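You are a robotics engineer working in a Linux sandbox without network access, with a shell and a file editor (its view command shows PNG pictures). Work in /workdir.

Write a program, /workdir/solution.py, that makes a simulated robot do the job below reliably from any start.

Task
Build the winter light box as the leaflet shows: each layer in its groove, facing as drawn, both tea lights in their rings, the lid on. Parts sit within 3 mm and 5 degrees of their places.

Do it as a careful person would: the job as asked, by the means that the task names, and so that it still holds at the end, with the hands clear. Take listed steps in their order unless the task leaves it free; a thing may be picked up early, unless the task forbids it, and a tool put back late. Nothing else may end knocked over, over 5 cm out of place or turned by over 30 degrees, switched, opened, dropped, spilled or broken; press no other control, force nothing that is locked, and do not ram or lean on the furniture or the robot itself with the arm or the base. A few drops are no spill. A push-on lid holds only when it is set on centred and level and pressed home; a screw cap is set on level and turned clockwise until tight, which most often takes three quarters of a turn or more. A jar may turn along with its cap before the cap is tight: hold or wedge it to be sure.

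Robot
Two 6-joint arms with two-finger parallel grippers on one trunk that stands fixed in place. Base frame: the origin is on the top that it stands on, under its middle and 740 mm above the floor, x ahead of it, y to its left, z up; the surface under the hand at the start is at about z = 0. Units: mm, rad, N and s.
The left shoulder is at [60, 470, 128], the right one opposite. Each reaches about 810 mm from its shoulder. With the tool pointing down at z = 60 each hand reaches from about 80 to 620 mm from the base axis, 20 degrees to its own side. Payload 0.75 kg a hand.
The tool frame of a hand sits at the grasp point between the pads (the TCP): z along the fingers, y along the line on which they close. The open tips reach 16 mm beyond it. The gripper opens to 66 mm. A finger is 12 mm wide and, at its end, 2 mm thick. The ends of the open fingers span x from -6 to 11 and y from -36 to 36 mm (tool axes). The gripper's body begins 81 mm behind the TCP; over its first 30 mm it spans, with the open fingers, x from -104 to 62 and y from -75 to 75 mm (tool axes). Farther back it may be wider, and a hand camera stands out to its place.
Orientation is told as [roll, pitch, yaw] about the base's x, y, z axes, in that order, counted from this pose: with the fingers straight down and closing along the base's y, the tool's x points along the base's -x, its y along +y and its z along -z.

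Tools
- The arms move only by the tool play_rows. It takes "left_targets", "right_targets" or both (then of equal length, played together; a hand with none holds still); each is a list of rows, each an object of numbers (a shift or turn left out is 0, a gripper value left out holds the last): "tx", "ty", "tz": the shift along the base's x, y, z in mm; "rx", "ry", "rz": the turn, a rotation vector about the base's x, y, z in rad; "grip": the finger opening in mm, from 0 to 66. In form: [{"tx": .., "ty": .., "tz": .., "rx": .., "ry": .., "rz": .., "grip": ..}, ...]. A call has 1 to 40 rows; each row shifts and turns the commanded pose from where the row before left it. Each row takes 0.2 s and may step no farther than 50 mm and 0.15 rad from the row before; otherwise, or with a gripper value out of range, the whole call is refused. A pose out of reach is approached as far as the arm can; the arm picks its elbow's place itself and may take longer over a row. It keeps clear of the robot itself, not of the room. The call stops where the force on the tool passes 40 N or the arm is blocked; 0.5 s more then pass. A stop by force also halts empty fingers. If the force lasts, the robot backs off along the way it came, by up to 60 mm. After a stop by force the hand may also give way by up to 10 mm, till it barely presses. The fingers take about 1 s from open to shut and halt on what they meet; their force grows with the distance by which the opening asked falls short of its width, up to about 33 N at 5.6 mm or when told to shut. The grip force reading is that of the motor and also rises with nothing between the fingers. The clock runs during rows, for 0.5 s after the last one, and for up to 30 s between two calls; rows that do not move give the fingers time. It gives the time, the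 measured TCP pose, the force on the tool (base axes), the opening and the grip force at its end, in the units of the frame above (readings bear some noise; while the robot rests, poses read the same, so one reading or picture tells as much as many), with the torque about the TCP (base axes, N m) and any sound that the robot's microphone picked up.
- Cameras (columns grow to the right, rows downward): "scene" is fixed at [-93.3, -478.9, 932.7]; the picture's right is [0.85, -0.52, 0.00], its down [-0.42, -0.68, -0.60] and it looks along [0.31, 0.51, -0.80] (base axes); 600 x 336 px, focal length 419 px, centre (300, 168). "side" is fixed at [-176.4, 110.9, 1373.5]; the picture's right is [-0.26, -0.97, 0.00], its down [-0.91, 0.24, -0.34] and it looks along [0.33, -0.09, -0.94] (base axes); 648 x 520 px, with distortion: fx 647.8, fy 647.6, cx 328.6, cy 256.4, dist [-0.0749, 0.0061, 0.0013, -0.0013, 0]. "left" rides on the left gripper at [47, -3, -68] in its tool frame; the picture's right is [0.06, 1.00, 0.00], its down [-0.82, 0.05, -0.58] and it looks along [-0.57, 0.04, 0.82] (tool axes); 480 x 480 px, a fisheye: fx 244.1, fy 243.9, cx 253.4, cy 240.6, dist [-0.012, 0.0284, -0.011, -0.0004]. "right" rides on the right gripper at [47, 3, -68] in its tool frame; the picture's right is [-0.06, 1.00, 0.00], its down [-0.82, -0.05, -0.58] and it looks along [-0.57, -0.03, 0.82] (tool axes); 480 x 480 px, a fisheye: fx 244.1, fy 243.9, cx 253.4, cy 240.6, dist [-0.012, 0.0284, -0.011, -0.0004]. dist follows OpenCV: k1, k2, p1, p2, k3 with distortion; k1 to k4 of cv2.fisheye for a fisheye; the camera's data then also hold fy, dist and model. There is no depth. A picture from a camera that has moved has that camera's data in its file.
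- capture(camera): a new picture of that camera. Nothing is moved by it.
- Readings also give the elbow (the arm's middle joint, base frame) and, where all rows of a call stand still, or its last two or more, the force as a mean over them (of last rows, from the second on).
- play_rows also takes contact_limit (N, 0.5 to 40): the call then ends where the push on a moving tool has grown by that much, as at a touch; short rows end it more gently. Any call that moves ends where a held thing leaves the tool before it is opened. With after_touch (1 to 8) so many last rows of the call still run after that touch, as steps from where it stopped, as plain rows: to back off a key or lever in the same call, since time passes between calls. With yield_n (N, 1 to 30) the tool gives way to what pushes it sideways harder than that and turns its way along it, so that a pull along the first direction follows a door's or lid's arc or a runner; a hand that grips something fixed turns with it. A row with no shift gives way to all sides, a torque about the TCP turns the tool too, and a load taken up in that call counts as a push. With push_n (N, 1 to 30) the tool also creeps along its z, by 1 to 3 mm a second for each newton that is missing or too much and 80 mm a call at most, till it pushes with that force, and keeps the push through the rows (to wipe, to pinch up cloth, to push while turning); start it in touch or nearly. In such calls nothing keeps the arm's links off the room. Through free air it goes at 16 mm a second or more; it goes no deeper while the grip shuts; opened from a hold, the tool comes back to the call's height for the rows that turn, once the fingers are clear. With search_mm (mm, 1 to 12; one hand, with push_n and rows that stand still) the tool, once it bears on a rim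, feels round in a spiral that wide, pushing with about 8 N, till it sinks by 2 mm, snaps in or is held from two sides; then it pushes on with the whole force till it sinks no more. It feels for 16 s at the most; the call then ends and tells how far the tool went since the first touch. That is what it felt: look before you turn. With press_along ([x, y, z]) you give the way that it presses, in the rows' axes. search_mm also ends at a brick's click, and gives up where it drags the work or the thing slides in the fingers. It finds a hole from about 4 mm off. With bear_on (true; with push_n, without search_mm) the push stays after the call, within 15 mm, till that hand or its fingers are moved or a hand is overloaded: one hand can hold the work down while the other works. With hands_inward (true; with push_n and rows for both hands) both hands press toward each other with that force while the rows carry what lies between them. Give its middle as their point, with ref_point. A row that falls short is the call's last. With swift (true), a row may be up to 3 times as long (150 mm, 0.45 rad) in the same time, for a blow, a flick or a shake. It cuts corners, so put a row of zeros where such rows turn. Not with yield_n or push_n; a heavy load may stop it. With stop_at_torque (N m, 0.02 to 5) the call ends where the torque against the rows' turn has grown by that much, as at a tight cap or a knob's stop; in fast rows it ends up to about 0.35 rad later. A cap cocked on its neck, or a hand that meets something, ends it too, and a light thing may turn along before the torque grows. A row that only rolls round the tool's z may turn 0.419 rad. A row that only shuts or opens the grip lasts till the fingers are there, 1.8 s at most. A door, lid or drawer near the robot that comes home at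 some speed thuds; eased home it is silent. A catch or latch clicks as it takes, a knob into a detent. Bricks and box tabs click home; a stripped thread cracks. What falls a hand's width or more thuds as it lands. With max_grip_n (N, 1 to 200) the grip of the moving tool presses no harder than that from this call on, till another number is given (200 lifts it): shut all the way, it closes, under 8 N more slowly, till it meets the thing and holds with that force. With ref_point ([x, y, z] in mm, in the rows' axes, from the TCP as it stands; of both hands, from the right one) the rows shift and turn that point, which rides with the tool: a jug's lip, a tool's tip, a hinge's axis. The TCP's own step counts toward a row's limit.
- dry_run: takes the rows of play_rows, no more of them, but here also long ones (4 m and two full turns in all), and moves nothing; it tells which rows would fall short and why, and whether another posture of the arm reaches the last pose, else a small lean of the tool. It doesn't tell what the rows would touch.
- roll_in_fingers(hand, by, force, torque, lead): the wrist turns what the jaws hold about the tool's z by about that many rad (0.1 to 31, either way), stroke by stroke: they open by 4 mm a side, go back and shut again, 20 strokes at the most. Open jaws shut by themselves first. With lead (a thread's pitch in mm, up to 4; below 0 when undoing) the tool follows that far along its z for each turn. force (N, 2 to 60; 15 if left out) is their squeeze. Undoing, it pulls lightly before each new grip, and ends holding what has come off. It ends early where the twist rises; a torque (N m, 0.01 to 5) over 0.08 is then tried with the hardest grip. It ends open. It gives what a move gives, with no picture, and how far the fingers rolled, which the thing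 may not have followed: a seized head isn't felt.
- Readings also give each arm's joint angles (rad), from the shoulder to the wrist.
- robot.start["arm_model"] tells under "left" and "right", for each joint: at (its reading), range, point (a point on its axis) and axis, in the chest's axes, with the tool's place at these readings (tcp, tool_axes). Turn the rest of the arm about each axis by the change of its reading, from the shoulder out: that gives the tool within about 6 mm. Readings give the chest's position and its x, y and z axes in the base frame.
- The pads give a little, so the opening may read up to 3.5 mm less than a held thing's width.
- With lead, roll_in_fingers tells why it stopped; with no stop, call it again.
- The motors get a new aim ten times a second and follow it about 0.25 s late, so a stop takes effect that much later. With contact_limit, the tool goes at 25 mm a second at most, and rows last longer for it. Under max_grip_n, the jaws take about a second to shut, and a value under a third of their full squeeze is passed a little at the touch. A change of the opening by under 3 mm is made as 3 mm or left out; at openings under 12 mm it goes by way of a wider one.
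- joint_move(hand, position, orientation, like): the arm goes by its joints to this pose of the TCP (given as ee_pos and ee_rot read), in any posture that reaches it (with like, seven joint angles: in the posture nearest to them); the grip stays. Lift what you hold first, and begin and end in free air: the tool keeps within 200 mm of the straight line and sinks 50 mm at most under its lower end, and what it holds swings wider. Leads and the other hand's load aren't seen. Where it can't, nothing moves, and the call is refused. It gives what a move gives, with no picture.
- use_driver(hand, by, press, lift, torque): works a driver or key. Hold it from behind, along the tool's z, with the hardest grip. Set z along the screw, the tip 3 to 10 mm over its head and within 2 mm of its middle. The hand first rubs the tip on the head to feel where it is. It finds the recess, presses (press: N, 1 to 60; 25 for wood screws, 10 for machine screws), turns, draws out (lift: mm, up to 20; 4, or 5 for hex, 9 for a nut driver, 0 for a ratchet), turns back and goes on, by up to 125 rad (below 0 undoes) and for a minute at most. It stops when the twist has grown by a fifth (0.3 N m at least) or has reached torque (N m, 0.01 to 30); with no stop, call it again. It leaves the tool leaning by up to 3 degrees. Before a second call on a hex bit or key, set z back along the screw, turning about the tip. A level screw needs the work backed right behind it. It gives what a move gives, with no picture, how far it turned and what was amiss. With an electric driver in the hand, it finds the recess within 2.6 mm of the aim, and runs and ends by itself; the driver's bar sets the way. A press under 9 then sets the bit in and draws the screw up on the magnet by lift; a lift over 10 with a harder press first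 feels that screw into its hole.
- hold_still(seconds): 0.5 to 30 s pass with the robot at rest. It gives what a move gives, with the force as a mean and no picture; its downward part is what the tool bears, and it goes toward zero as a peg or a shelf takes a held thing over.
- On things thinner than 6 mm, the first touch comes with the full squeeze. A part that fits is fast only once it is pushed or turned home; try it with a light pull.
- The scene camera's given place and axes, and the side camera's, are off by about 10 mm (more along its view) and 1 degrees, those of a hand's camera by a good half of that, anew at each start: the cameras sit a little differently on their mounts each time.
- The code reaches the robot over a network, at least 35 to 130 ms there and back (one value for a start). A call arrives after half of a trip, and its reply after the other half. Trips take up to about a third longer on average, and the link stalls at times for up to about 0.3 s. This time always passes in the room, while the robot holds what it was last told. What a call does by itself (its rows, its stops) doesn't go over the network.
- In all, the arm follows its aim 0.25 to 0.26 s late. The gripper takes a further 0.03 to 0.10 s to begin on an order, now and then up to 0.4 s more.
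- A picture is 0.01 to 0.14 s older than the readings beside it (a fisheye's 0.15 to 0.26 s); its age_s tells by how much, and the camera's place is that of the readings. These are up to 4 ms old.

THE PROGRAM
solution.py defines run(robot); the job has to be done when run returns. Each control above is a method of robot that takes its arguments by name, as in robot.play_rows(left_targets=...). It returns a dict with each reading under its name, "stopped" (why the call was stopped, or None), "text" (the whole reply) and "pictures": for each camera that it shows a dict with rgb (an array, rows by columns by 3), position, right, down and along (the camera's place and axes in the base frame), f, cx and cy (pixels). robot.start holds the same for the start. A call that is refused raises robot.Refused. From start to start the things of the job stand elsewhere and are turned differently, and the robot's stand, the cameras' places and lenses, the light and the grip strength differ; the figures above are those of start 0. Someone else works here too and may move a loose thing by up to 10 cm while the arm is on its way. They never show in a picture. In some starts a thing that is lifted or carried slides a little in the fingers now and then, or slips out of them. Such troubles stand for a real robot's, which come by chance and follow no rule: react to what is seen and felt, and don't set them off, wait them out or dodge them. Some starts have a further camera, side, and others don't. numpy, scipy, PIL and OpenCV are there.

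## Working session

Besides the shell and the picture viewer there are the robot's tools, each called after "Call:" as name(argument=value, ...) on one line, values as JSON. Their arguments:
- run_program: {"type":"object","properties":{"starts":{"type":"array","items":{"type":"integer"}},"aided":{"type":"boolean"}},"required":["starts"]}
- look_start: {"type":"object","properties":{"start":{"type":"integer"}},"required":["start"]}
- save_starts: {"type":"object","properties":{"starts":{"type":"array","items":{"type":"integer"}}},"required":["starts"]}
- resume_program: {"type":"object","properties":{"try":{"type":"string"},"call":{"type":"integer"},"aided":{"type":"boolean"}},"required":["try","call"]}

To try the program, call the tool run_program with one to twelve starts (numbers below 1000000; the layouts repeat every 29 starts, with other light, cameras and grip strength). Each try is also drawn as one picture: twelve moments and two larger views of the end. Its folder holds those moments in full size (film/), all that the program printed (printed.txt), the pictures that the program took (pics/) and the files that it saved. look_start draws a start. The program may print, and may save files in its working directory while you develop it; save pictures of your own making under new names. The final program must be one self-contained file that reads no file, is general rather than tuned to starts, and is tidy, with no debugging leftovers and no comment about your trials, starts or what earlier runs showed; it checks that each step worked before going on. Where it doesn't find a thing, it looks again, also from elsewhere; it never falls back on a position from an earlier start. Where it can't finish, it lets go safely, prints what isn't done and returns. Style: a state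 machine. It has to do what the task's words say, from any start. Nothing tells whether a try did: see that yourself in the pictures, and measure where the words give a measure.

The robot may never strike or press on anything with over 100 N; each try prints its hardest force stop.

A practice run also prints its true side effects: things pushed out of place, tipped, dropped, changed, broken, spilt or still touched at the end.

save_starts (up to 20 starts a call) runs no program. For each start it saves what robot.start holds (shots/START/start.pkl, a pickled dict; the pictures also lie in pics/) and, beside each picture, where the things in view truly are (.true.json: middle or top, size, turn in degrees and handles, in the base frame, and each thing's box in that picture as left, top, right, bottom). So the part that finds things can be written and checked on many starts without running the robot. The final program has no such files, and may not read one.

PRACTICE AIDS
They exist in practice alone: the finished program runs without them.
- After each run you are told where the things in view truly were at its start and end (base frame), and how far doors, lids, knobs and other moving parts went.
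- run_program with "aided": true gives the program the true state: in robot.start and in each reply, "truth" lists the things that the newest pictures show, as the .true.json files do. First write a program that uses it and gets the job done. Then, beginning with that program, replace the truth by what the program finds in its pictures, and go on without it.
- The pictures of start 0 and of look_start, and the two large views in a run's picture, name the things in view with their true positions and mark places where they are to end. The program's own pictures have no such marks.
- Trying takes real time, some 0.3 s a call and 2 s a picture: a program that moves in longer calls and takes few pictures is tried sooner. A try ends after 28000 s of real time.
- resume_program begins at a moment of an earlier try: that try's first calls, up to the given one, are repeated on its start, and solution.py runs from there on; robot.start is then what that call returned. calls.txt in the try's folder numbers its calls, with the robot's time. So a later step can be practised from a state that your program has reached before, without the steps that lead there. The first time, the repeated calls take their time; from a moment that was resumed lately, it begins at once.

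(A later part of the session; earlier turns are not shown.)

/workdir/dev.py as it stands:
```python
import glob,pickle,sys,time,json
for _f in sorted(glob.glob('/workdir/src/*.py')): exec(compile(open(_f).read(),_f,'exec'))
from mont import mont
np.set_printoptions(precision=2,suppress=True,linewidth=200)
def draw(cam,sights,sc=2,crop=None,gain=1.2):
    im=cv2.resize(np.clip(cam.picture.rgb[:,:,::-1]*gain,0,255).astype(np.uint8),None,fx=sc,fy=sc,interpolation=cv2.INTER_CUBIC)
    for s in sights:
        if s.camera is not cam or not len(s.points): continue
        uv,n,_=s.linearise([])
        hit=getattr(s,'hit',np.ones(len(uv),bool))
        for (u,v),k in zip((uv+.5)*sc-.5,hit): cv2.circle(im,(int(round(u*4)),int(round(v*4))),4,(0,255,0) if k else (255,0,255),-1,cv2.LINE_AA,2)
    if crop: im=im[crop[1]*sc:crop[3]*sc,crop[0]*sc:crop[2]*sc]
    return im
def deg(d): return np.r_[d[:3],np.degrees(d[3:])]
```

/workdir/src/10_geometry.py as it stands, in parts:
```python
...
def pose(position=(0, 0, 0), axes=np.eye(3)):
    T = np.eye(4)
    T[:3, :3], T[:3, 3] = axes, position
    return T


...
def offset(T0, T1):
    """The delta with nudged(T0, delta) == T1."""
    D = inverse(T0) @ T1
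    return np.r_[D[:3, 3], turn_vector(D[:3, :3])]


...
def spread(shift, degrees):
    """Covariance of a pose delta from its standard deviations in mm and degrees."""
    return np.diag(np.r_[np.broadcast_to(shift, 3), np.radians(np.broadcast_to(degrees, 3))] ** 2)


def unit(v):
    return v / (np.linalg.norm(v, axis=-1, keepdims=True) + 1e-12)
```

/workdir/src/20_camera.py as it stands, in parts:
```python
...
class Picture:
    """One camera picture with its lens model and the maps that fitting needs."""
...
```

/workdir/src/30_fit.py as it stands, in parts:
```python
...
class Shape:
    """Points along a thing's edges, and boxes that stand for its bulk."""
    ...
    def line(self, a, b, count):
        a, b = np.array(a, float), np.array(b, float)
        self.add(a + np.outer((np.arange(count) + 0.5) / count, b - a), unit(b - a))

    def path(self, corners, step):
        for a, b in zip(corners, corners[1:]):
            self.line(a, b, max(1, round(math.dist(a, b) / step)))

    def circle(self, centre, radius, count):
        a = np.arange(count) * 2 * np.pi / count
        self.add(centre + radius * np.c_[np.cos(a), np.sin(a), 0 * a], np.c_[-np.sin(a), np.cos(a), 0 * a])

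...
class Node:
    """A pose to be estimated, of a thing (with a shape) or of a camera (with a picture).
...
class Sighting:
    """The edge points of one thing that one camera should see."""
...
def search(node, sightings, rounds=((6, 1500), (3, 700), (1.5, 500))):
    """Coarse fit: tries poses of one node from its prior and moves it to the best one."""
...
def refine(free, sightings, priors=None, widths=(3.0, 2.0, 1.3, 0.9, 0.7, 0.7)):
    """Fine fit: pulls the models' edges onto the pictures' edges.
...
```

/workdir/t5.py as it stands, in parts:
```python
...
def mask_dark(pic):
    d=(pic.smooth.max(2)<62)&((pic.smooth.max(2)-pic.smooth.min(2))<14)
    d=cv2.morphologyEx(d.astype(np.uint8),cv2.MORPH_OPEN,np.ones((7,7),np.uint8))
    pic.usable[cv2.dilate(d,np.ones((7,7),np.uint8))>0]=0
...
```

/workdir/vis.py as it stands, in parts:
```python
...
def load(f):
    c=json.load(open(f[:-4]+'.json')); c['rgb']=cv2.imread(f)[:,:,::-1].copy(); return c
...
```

View /workdir/view/m.png

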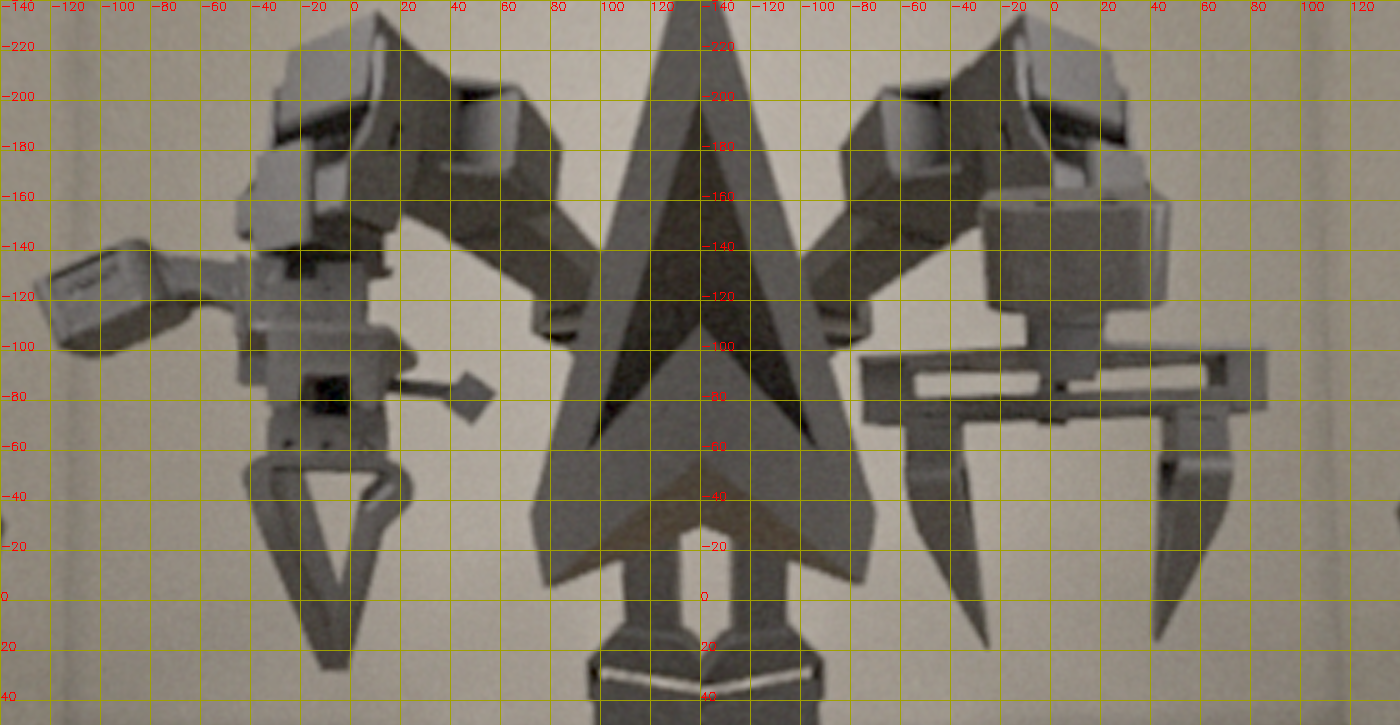

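```bash
cd /workdir; cat > src/40_shapes.py <<'E'
# ---------------------------------------------------------------------------
# Shapes of the kit's parts and of the hand
# ---------------------------------------------------------------------------
class Outlined(Shape):
    """A shape with convex parts, whose outline depends on where it is seen from."""

    def __init__(self):
        super().__init__()
        self.parts = []

    def convex(self, vertices, count):
        self.parts.append((np.array(vertices, float), count))

    def turned(self, profile, count):
        a = np.arange(72) * 2 * np.pi / 72
        self.convex(np.vstack([np.c_[r * np.cos(a), r * np.sin(a), z + 0 * a] for r, z in profile]), count)

    def edges_from(self, eye):
        points, tangents = [self.points], [self.tangents]
        for vertices, count in self.parts:
            rays = unit(vertices - eye)
            ahead = unit(rays.mean(0))
            right = unit(np.cross(ahead, (0.36, 0.48, 0.8)))
            flat = rays @ np.c_[right, np.cross(ahead, right)] / np.maximum(rays @ ahead, 0.02)[:, None]
            ring = vertices[cv2.convexHull((1000 * flat).astype(np.float32), returnPoints=False).ravel()]
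            sides = np.roll(ring, -1, 0) - ring
            lengths = np.linalg.norm(sides, axis=1)
            ends = np.cumsum(lengths)
            at = (np.arange(count) + 0.5) / count * ends[-1]
            side = np.searchsorted(ends, at)
            tangents.append(unit(sides)[side])
            points.append(ring[side] + tangents[-1] * (at - ends[side] + lengths[side])[:, None])
        return np.vstack(points), np.vstack(tangents)


def corners(a, b):
    return np.array([(x, y, z) for x in (a[0], b[0]) for y in (a[1], b[1]) for z in (a[2], b[2])], float)


def case_shape():
    s = Shape()
    s.box((-80, -70, BOARD_TOP), (80, 70, CASE_FLOOR))
    s.line((-80, -58, CASE_FLOOR), (-80, 58, CASE_FLOOR), 20)
    s.line((80, -70, CASE_FLOOR), (80, 70, CASE_FLOOR), 24)
    flanks = [-80] + [x + k * GROOVE_WIDTH / 2 for x in sorted(GROOVES) for k in (-1, 1)] + [16]
    for k in (1, -1):
        outside, bottom, face = 70 * k, 64 * k, 58.5 * k
        s.box((-80, face, CASE_FLOOR), (16, outside, CASE_TOP - 4))
        s.box((-80, bottom, CASE_FLOOR), (16, outside, CASE_TOP))
        s.line((18, outside, CASE_FLOOR), (80, outside, CASE_FLOOR), 12)
        s.line((-80, outside, CASE_TOP), (16, outside, CASE_TOP), 24)
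        for x in (-80, 16):
            s.line((x, outside, CASE_FLOOR), (x, outside, CASE_TOP), 16)
            s.line((x, face, CASE_FLOOR), (x, face, CASE_TOP - 4), 16)
            s.line((x, outside, CASE_TOP), (x, bottom, CASE_TOP), 2)
        for a, b in zip(flanks[::2], flanks[1::2]):
            s.path([(a + 2, bottom, CASE_TOP), (a + 2, face, CASE_TOP),
                    (b - 2, face, CASE_TOP), (b - 2, bottom, CASE_TOP)], 2.7)
        for x in flanks[1:-1]:
            s.line((x, face, CASE_FLOOR + 5), (x, face, CASE_TOP - 5), 7)
        for x in GROOVES:
            s.line((x - 2.5, bottom, CASE_TOP), (x + 2.5, bottom, CASE_TOP), 2)
        for radius in (19.9, 23.4):
            s.circle(np.array([RING_X, RING_Y * k, RING_TOP]), radius, 24)
    return s
E
cat > src/00_head.py <<'E'
import math

import cv2
import numpy as np
from scipy.linalg import block_diag
from scipy.spatial.transform import Rotation

FISHEYE_RADIUS = 272
BOARD_TOP, CASE_FLOOR, RING_TOP, CASE_TOP = 6.0, 13.4, 18.5, 107.0
GROOVES = [7.0 - 13 * i for i in range(7)]
GROOVE_WIDTH = 3.8
RING_X, RING_Y = 54.0, 34.0
E
cat > t12.py <<'E'
from ba import *
from t5 import mask_dark
import kin
STANDS=[(3,200),(53,200),(103,200),(153,200),(53,-200),(103,-200),(153,-200)]
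def kit_shape(p):
    x0,x1,yb,sl,si,so,sz,dx,dy=p
    s=Shape()
    s.line((x0,-yb,6),(x0,yb,6),40);s.line((x1,-yb,6),(x1,yb,6),40)
    for k in(1,-1): s.line((x0,k*yb,6),(x1,k*yb,6),25)
    for x,y in STANDS:
        x+=dx;y+=np.sign(y)*dy
        for k in(1,-1):
            s.box((x+k*si,y-sl,6),(x+k*so,y+sl,sz))
            s.line((x+k*so,y-sl,sz),(x+k*so,y+sl,sz),8);s.line((x+k*si,y-sl,sz),(x+k*si,y+sl,sz),4)
            for e in(-sl,sl): s.line((x+k*si,y+e,sz),(x+k*so,y+e,sz),2)
    return s
def layer_shape():
    s=Outlined();s.convex(corners((-1.5,-63,-46),(1.5,63,46)),70);s.box((-1.5,-63,-46),(1.5,63,46));return s
K0=[-107,193,330,45,2,10,22,0,0]
if __name__=='__main__':
  out=[]
  for run in('004','005','006'):
    L=pickle.load(open(f'runs/{run}_start0/log.pkl','rb'))
    case=Node(pose((225,30,0)),shape=case_shape());kit=Node(pose((225,30,0)),shape=kit_shape(K0))
    lay=[Node(pose((225+x,30+y,52)),shape=layer_shape()) for x,y in STANDS];allt=[case,kit]+lay
    for i,e in enumerate(L):
        k,h,p,R,o=e[:5];tag=e[5] if len(e)>5 else ''
        if k!='pic' or tag in('cart0','cart1','cart2','joint') or (tag=='fingers' and o[h+'_opening']<60):continue
        mv=L[i-1][4]
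        pic=Picture(o['pictures'][h]);mask_dark(pic)
        cam=Node(pic.stated,spread(7,3.),picture=pic)
        use=allt if run!='004' or i<19 else allt[1:]
        search(cam,[Sighting(cam,t,allt) for t in use])
        refine([cam],[Sighting(cam,t,allt) for t in use],[pic.stated]);S=[Sighting(cam,t,allt) for t in use];C=refine([cam],S,[pic.stated],(1,.7,.7))
        n=sum(len(s.points) for s in S);sup=sum(s.support*len(s.points) for s in S)/max(n,1)
        print(run,i,h,tag,deg(offset(pic.stated,cam.T)),deg(np.sqrt(np.diag(C))).max().round(2),n,round(sup,2))
        out.append(dict(run=run,i=i,h=h,tag=tag,pic=o['pictures'][h],T=cam.T,C=C,sup=sup,n=n,mv={k:v for k,v in mv.items() if k!='pictures'}))
  pickle.dump(out,open('views0.pkl','wb'))
E
python3 t12.py | awk '{print $1,$2,$3,$(NF-2),$(NF-1),$NF}' | paste - - - 
```

```text
004 1 left 0.54 635 0.94	004 3 left 1.73 156 0.92	004 5 left 1.04 92 0.78
004 7 left 2.49 147 0.86	004 9 left 3.16 76 0.67	004 11 left 0.36 463 0.92
004 13 left 0.22 764 0.9	004 15 left 0.23 743 0.89	004 17 left 0.2 702 0.91
004 19 left 0.65 216 0.81	004 21 left 0.86 280 0.81	004 23 left 1.57 182 0.87
004 25 left 0.4 456 0.95	004 27 left 0.25 548 0.94	004 29 left 0.66 197 0.88
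004 31 left 0.78 147 0.86	004 33 left 0.62 312 0.89	004 37 right 1.83 128 0.91
004 39 right 1.04 87 0.7	004 41 right 0.59 216 0.95	004 43 right 1.33 138 0.83
004 45 right 1.36 125 0.88	004 47 right 0.47 441 0.77	004 49 right 1.05 224 0.83
004 51 right 1.53 245 0.79	005 2 left 0.57 691 0.95	005 12 left 0.58 686 0.94
005 14 left 0.38 705 0.92	005 175 left 0.23 735 0.89	005 177 left 0.25 760 0.93
005 179 left 0.2 614 0.88	005 181 left 0.21 737 0.9	005 183 left 0.21 706 0.95
005 185 left 0.2 832 0.91	005 187 left 0.35 674 0.92	005 189 left 0.5 848 0.91
005 191 left 0.53 665 0.93	006 2 right 1.43 337 0.77	006 10 right 1.53 331 0.74
006 13 right 0.9 607 0.83	006 15 right 0.91 602 0.83	006 18 right 0.59 862 0.85
006 20 right 0.46 703 0.79	006 22 right 0.58 576 0.81	006 24 right 0.81 447 0.79
006 26 right 0.5 464 0.75	006 28 right 0.79 132 0.7	006 30 right 0.77 350 0.8
006 32 right 0.51 492 0.85	006 34 right 0.53 532 0.86	006 36 right 0.28 778 0.82
006 38 right 0.59 1058 0.81	006 41 left 0.42 943 0.91	006 43 left 0.28 588 0.9
006 45 left 0.31 471 0.88	006 47 left 0.46 329 0.8	006 49 left 0.35 810 0.86
006 51 left 0.3 853 0.88	006 53 left 0.29 770 0.88	006 55 left 0.71 915 0.89
006 57 left 0.44 698 0.89	006 59 left 0.43 659 0.92	
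```

```bash
cd /workdir && ls && ls src runs && wc -l src/*.py && cat src/*.py
```

```text
ba.py
cams.pkl
dev.py
finger.pkl
kin.py
mont.py
pics
runs
shots
solution.py
src
start0
summ.py
summ2.py
t1.py
t10.py
t11.py
t12.py
t2.py
t3.py
t4.py
t5.py
t6.py
t7.py
t8.py
t9.py
view
views0.pkl
vis.py
runs:
003_start8
004_start0
005_start0
006_start0

src:
00_head.py
10_geometry.py
20_camera.py
30_fit.py
40_shapes.py
   12 src/00_head.py
   63 src/10_geometry.py
   88 src/20_camera.py
  172 src/30_fit.py
   65 src/40_shapes.py
  400 total
import math

import cv2
import numpy as np
from scipy.linalg import block_diag
from scipy.spatial.transform import Rotation

FISHEYE_RADIUS = 272
BOARD_TOP, CASE_FLOOR, RING_TOP, CASE_TOP = 6.0, 13.4, 18.5, 107.0
GROOVES = [7.0 - 13 * i for i in range(7)]
GROOVE_WIDTH = 3.8
RING_X, RING_Y = 54.0, 34.0
# ---------------------------------------------------------------------------
# Poses
# ---------------------------------------------------------------------------
X, Y, Z = np.eye(3)
TOOL_DOWN = np.diag([-1.0, 1.0, -1.0])


def turn(vector):
    return cv2.Rodrigues(np.asarray(vector, float))[0]


def turn_vector(matrix):
    return Rotation.from_matrix(matrix).as_rotvec()


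def pose(position=(0, 0, 0), axes=np.eye(3)):
    T = np.eye(4)
    T[:3, :3], T[:3, 3] = axes, position
    return T


def flat_pose(x, y, yaw, z=0.0):
    return pose((x, y, z), turn(Z * yaw))


def inverse(T):
    return pose(-T[:3, :3].T @ T[:3, 3], T[:3, :3].T)


def apply(T, points):
    return np.asarray(points, float) @ T[:3, :3].T + T[:3, 3]


def nudged(T, delta):
    """T shifted and turned in its own axes."""
    return T @ pose(delta[:3], turn(delta[3:]))


def offset(T0, T1):
    """The delta with nudged(T0, delta) == T1."""
    D = inverse(T0) @ T1
    return np.r_[D[:3, 3], turn_vector(D[:3, :3])]


def yaw_of(T):
    return math.atan2(T[1, 0], T[0, 0])


def tilt_of(T):
    return math.acos(min(1.0, T[2, 2]))


def wrap(angle, period=2 * math.pi):
    return (angle + period / 2) % period - period / 2


def spread(shift, degrees):
    """Covariance of a pose delta from its standard deviations in mm and degrees."""
    return np.diag(np.r_[np.broadcast_to(shift, 3), np.radians(np.broadcast_to(degrees, 3))] ** 2)


def unit(v):
    return v / (np.linalg.norm(v, axis=-1, keepdims=True) + 1e-12)
# ---------------------------------------------------------------------------
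# Pictures
# ---------------------------------------------------------------------------
class Picture:
    """One camera picture with its lens model and the maps that fitting needs."""
    BINS = 8

    def __init__(self, data):
        self.rgb = np.asarray(data["rgb"]).astype(np.float32)
        self.height, self.width = self.rgb.shape[:2]
        self.focal = np.array([data["f"], data.get("fy", data["f"])], float)
        self.centre = np.array([data["cx"], data["cy"]], float)
        self.dist = np.asarray(data.get("dist", np.zeros(5)), float)
        self.fisheye = data.get("model") == "fisheye"
        u, _, vt = np.linalg.svd(np.array([data["right"], data["down"], data["along"]], float).T)
        self.stated = pose(data["position"], u @ vt)
        self.smooth = cv2.GaussianBlur(self.rgb, (0, 0), 0.7)
        self.usable = np.zeros((self.height, self.width), np.uint8)
        self.usable[3:-3, 3:-3] = 1
        if self.fisheye:
            v, u = np.indices(self.usable.shape)
            self.usable[np.hypot(u - self.centre[0], v - self.centre[1]) > FISHEYE_RADIUS] = 0
        self._edge_maps = {}

    def project(self, q):
        """Pixels of points in the camera's axes."""
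        k = self.dist
        if self.fisheye:
            r = np.hypot(q[..., 0], q[..., 1]) + 1e-9
            t = np.minimum(np.arctan2(r, q[..., 2]), 1.6)
            t2 = t * t
            m = q[..., :2] * (t * (1 + t2 * (k[0] + t2 * (k[1] + t2 * (k[2] + t2 * k[3])))) / r)[..., None]
        else:
            m = np.clip(q[..., :2] / np.maximum(q[..., 2:], 1e-3), -1.5, 1.5)
            x, y = m[..., 0], m[..., 1]
            r2 = x * x + y * y
            g = 1 + r2 * (k[0] + r2 * (k[1] + r2 * k[4]))
            m = np.stack([x * g + 2 * k[2] * x * y + k[3] * (r2 + 2 * x * x),
                          y * g + k[2] * (r2 + 2 * y * y) + 2 * k[3] * x * y], -1)
        return m * self.focal + self.centre

    def project_slope(self, q):
        """Pixels, and how they change with the points."""
        uv = self.project(q)
        return uv, np.stack([(self.project(q + 0.01 * e) - uv) * 100 for e in (X, Y, Z)], -1)

    def rays(self, uv):
        """Unit directions of pixels in the camera's axes."""
        uv = np.asarray(uv, float).reshape(-1, 1, 2)
        K = np.array([[self.focal[0], 0, self.centre[0]], [0, self.focal[1], self.centre[1]], Z])
        m = (cv2.fisheye.undistortPoints if self.fisheye else cv2.undistortPoints)(uv, K, self.dist)
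        return unit(np.c_[m.reshape(-1, 2), np.ones(len(m))])

    def lookup(self, image, uv):
        """Nearest pixels of a map; points outside the picture take its border."""
        return image[np.clip(np.rint(uv[..., 1]), 0, self.height - 1).astype(int),
                     np.clip(np.rint(uv[..., 0]), 0, self.width - 1).astype(int)]

    def sees(self, uv):
        return self.lookup(self.usable, uv) > 0

    def profiles(self, uv, normal, reach):
        """Colour change along short lines across edges: steps, strength, signed change."""
        steps = np.arange(-reach - 0.5, reach + 0.6, 0.5)
        along = normal[:, ::-1] * [1, -1]
        line = uv[:, None] + normal[:, None] * steps[None, :, None]
        colour = sum(cv2.remap(self.smooth, (line + k * along[:, None]).astype(np.float32), None,
                               cv2.INTER_CUBIC, borderMode=cv2.BORDER_REPLICATE) for k in (-1.2, 0, 1.2)) / 3
        change = colour[:, 2:] - colour[:, :-2]
        strength = np.linalg.norm(change, axis=2) * self.sees(line[:, 1:-1])
        return steps[1:-1], strength, colour[:, 1:-1]

    def edge_maps(self, blur):
        """For each edge direction, how near each pixel is to an edge of that direction."""
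        if "sharp" not in self._edge_maps:
            level = np.log(cv2.GaussianBlur(self.rgb, (0, 0), 1.0) + 25)
            gx, gy = (cv2.Sobel(level, cv2.CV_32F, i, 1 - i, scale=0.125) for i in (1, 0))
            xx, yy, xy = (gx * gx).sum(2), (gy * gy).sum(2), (gx * gy).sum(2)
            size = np.sqrt(np.hypot(xx - yy, 2 * xy)) * self.usable
            size = size * size / (size * size + 0.05 ** 2)
            angle = np.arctan2(2 * xy, xx - yy)
            self._edge_maps["sharp"] = [size * np.maximum(np.cos(angle - 2 * np.pi * b / self.BINS), 0) ** 4
                                        for b in range(self.BINS)]
        if blur not in self._edge_maps:
            maps = np.stack([cv2.GaussianBlur(m.astype(np.float32), (0, 0), blur)
                             for m in self._edge_maps["sharp"]], -1)
            self._edge_maps[blur] = np.sqrt(maps)
        return self._edge_maps[blur]
# ---------------------------------------------------------------------------
# Fitting wire models to pictures
# ---------------------------------------------------------------------------
class Shape:
    """Points along a thing's edges, and boxes that stand for its bulk."""

    def __init__(self):
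        self.points, self.tangents = np.zeros((0, 3)), np.zeros((0, 3))
        self.boxes = np.zeros((0, 2, 3))

    def add(self, points, tangents):
        self.points = np.vstack([self.points, points])
        self.tangents = np.vstack([self.tangents, np.broadcast_to(tangents, np.shape(points))])

    def line(self, a, b, count):
        a, b = np.array(a, float), np.array(b, float)
        self.add(a + np.outer((np.arange(count) + 0.5) / count, b - a), unit(b - a))

    def path(self, corners, step):
        for a, b in zip(corners, corners[1:]):
            self.line(a, b, max(1, round(math.dist(a, b) / step)))

    def circle(self, centre, radius, count):
        a = np.arange(count) * 2 * np.pi / count
        self.add(centre + radius * np.c_[np.cos(a), np.sin(a), 0 * a], np.c_[-np.sin(a), np.cos(a), 0 * a])

    def box(self, a, b):
        self.boxes = np.vstack([self.boxes, [[np.minimum(a, b), np.maximum(a, b)]]])

    def edges_from(self, eye):
        return self.points, self.tangents

    def hides(self, eye, points, margin):
        """Which of the points lie behind this shape (all in its own axes)."""
        if not len(self.boxes):
            return np.zeros(len(points), bool)
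        ray = points - eye
        ray = 1 / np.where(np.abs(ray) < 1e-9, 1e-9, ray)
        low = (self.boxes[:, 0] - margin - eye) * ray[:, None]
        high = (self.boxes[:, 1] + margin - eye) * ray[:, None]
        enter, leave = np.minimum(low, high).max(2), np.maximum(low, high).min(2)
        return ((enter < leave) & (enter < 1) & (leave > 0)).any(1)


class Node:
    """A pose to be estimated, of a thing (with a shape) or of a camera (with a picture).

    It is given relative to its parent node, or to the base frame if it has none."""

    def __init__(self, T, cov=None, shape=None, picture=None, parent=None):
        self.T, self.cov, self.shape, self.picture, self.parent = T, cov, shape, picture, parent

    @property
    def world(self):
        return self.T if self.parent is None else self.parent.world @ self.T

    def chain(self):
        return [self] + (self.parent.chain() if self.parent else [])


def point_slopes(node, world_points):
    """How points that ride on a node move with that node's delta, in base axes."""
    T = node.world
    R, arm = T[:3, :3], world_points - T[:3, 3]
    return np.concatenate([np.broadcast_to(R, (len(arm), 3, 3)),
                           np.cross(R.T[None], arm[:, None]).transpose(0, 2, 1)], 2)


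class Sighting:
    """The edge points of one thing that one camera should see."""

    def __init__(self, camera, thing, others=()):
        self.camera, self.thing = camera, thing
        eye = camera.world[:3, 3]
        own_eye = apply(inverse(thing.world), eye)
        points, tangents = thing.shape.edges_from(own_eye)
        keep = camera.picture.sees(camera.picture.project(apply(inverse(camera.world) @ thing.world, points)))
        keep[keep] = ~thing.shape.hides(own_eye, points[keep], -0.15)
        for other in others:
            if other is not thing and keep.any():
                into = inverse(other.world)
                keep[keep] = ~other.shape.hides(apply(into, eye), apply(into @ thing.world, points[keep]), -0.15)
        keep &= np.linalg.norm(np.cross(tangents, unit(points - own_eye)), axis=1) > 0.15
        self.points, self.tangents = points[keep], tangents[keep]

    def linearise(self, free):
        """Pixels, edge normals and the pixels' slopes for the deltas of the free nodes."""
        view = inverse(self.camera.world)
        world = apply(self.thing.world, self.points)
        uv, slope = self.camera.picture.project_slope(apply(view, world))
        slope = slope @ view[:3, :3]
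        along = unit(np.einsum("nij,nj->ni", slope, self.tangents @ self.thing.world[:3, :3].T))
        J = np.zeros((len(uv), 2, 6 * len(free)))
        for i, node in enumerate(free):
            sign = (node in self.thing.chain()) - (node in self.camera.chain())
            if sign:
                J[:, :, 6 * i:6 * i + 6] = sign * slope @ point_slopes(node, world)
        return uv, along[:, ::-1] * [-1, 1], J


def search(node, sightings, rounds=((6, 1500), (3, 700), (1.5, 500))):
    """Coarse fit: tries poses of one node from its prior and moves it to the best one."""
    sightings = [s for s in sightings if len(s.points)]
    if not sightings:
        return
    rng = np.random.default_rng(0)
    root = np.linalg.cholesky(node.cov + 1e-12 * np.eye(6))
    parts = []
    for s in sightings:
        uv, normal, J = s.linearise([node])
        pick = rng.permutation(len(uv))[:max(40, 500 * len(uv) // sum(len(k.points) for k in sightings))]
        bins = np.rint(np.arctan2(normal[:, 1], normal[:, 0]) / np.pi * Picture.BINS).astype(int) % Picture.BINS
        parts.append((s.camera.picture, uv[pick], bins[pick], J[pick] @ root))
    seeds, width = np.zeros((1, 6)), 1.1
    for blur, count in rounds:
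        for _ in range(3):
            tries = np.vstack([seeds, seeds[rng.integers(len(seeds), size=count)] + width * rng.normal(size=(count, 6))])
            score, total = 0.0, 0
            for picture, uv, bins, J in parts:
                at = uv + (tries @ J.reshape(-1, 6).T).reshape(len(tries), -1, 2)
                u = np.clip(at[..., 0] + 0.5, 0, picture.width - 1).astype(int)
                v = np.clip(at[..., 1] + 0.5, 0, picture.height - 1).astype(int)
                score, total = score + picture.edge_maps(blur)[v, u, bins].sum(1), total + len(uv)
            score = score / total - 0.0015 * (tries ** 2).sum(1)
            seeds, width = tries[np.argsort(-score)[:25]], width * 0.68
    node.T = nudged(node.T, root @ seeds[0])


def refine(free, sightings, priors=None, widths=(3.0, 2.0, 1.3, 0.9, 0.7, 0.7)):
    """Fine fit: pulls the models' edges onto the pictures' edges.

    Moves the free nodes and returns their covariance. Each sighting is given `support`,
    the share of its points that lie on an edge."""
    priors = priors or [n.T for n in free]
    stiffness = block_diag(*[np.linalg.inv(n.cov + 1e-12 * np.eye(6)) for n in free])
    information = stiffness
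    for s in sightings:
        s.support = 0.0
    sightings = [s for s in sightings if len(s.points)]
    for width in widths:
        rows, found, worth = [], [], []
        for s in sightings:
            uv, normal, J = s.linearise(free)
            steps, strength, colour = s.camera.picture.profiles(uv, normal, math.ceil(2.5 * width + 1))
            before, here, after = strength[:, :-2], strength[:, 1:-1], strength[:, 2:]
            contrast = here / (colour[:, 1:-1].mean(2) + 25)
            peak = (here > before) & (here >= after) & (before > 0) & (after > 0)
            found.append(steps[1:-1] + 0.25 * (before - after) / np.minimum(before - 2 * here + after, -1e-6))
            worth.append(peak * contrast ** 2 / (contrast ** 2 + 0.07 ** 2))
            rows.append(np.einsum("ni,nij->nj", normal, J))
        if not rows:
            break
        A, found, worth = np.vstack(rows), np.vstack(found), np.vstack(worth)
        away = np.concatenate([offset(p, n.T) for p, n in zip(priors, free)])
        delta = np.zeros(len(away))
        for _ in range(5):
            gap = np.where(worth > 0, found - (A @ delta)[:, None], 0)
            share = worth * np.exp(-0.5 * (gap / width) ** 2)
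            share /= share.sum(1, keepdims=True) + 0.15
            weight = share.sum(1) / (2.0 * width) ** 2
            pull = (share * gap).sum(1) / (2.0 * width) ** 2
            information = stiffness + (A.T * weight) @ A
            delta += np.linalg.solve(information, A.T @ pull - stiffness @ (away + delta))
        for i, node in enumerate(free):
            node.T = nudged(node.T, delta[6 * i:6 * i + 6])
        first = 0
        for s in sightings:
            part = slice(first, first + len(s.points))
            s.hit = (worth[part] * (np.abs(gap[part]) < 0.9)).max(1) > 0.3
            s.gap = (share[part] * gap[part]).sum(1) / (share[part].sum(1) + 1e-9)
            s.support, first = s.hit.mean(), part.stop
    return np.linalg.inv(information)
# ---------------------------------------------------------------------------
# Shapes of the kit's parts and of the hand
# ---------------------------------------------------------------------------
class Outlined(Shape):
    """A shape with convex parts, whose outline depends on where it is seen from."""

    def __init__(self):
        super().__init__()
        self.parts = []

    def convex(self, vertices, count):
        self.parts.append((np.array(vertices, float), count))

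    def turned(self, profile, count):
        a = np.arange(72) * 2 * np.pi / 72
        self.convex(np.vstack([np.c_[r * np.cos(a), r * np.sin(a), z + 0 * a] for r, z in profile]), count)

    def edges_from(self, eye):
        points, tangents = [self.points], [self.tangents]
        for vertices, count in self.parts:
            rays = unit(vertices - eye)
            ahead = unit(rays.mean(0))
            right = unit(np.cross(ahead, (0.36, 0.48, 0.8)))
            flat = rays @ np.c_[right, np.cross(ahead, right)] / np.maximum(rays @ ahead, 0.02)[:, None]
            ring = vertices[cv2.convexHull((1000 * flat).astype(np.float32), returnPoints=False).ravel()]
            sides = np.roll(ring, -1, 0) - ring
            lengths = np.linalg.norm(sides, axis=1)
            ends = np.cumsum(lengths)
            at = (np.arange(count) + 0.5) / count * ends[-1]
            side = np.searchsorted(ends, at)
            tangents.append(unit(sides)[side])
            points.append(ring[side] + tangents[-1] * (at - ends[side] + lengths[side])[:, None])
        return np.vstack(points), np.vstack(tangents)


def corners(a, b):
    return np.array([(x, y, z) for x in (a[0], b[0]) for y in (a[1], b[1]) for z in (a[2], b[2])], float)


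def case_shape():
    s = Shape()
    s.box((-80, -70, BOARD_TOP), (80, 70, CASE_FLOOR))
    s.line((-80, -58, CASE_FLOOR), (-80, 58, CASE_FLOOR), 20)
    s.line((80, -70, CASE_FLOOR), (80, 70, CASE_FLOOR), 24)
    flanks = [-80] + [x + k * GROOVE_WIDTH / 2 for x in sorted(GROOVES) for k in (-1, 1)] + [16]
    for k in (1, -1):
        outside, bottom, face = 70 * k, 64 * k, 58.5 * k
        s.box((-80, face, CASE_FLOOR), (16, outside, CASE_TOP - 4))
        s.box((-80, bottom, CASE_FLOOR), (16, outside, CASE_TOP))
        s.line((18, outside, CASE_FLOOR), (80, outside, CASE_FLOOR), 12)
        s.line((-80, outside, CASE_TOP), (16, outside, CASE_TOP), 24)
        for x in (-80, 16):
            s.line((x, outside, CASE_FLOOR), (x, outside, CASE_TOP), 16)
            s.line((x, face, CASE_FLOOR), (x, face, CASE_TOP - 4), 16)
            s.line((x, outside, CASE_TOP), (x, bottom, CASE_TOP), 2)
        for a, b in zip(flanks[::2], flanks[1::2]):
            s.path([(a + 2, bottom, CASE_TOP), (a + 2, face, CASE_TOP),
                    (b - 2, face, CASE_TOP), (b - 2, bottom, CASE_TOP)], 2.7)
        for x in flanks[1:-1]:
            s.line((x, face, CASE_FLOOR + 5), (x, face, CASE_TOP - 5), 7)
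        for x in GROOVES:
            s.line((x - 2.5, bottom, CASE_TOP), (x + 2.5, bottom, CASE_TOP), 2)
        for radius in (19.9, 23.4):
            s.circle(np.array([RING_X, RING_Y * k, RING_TOP]), radius, 24)
    return s
```

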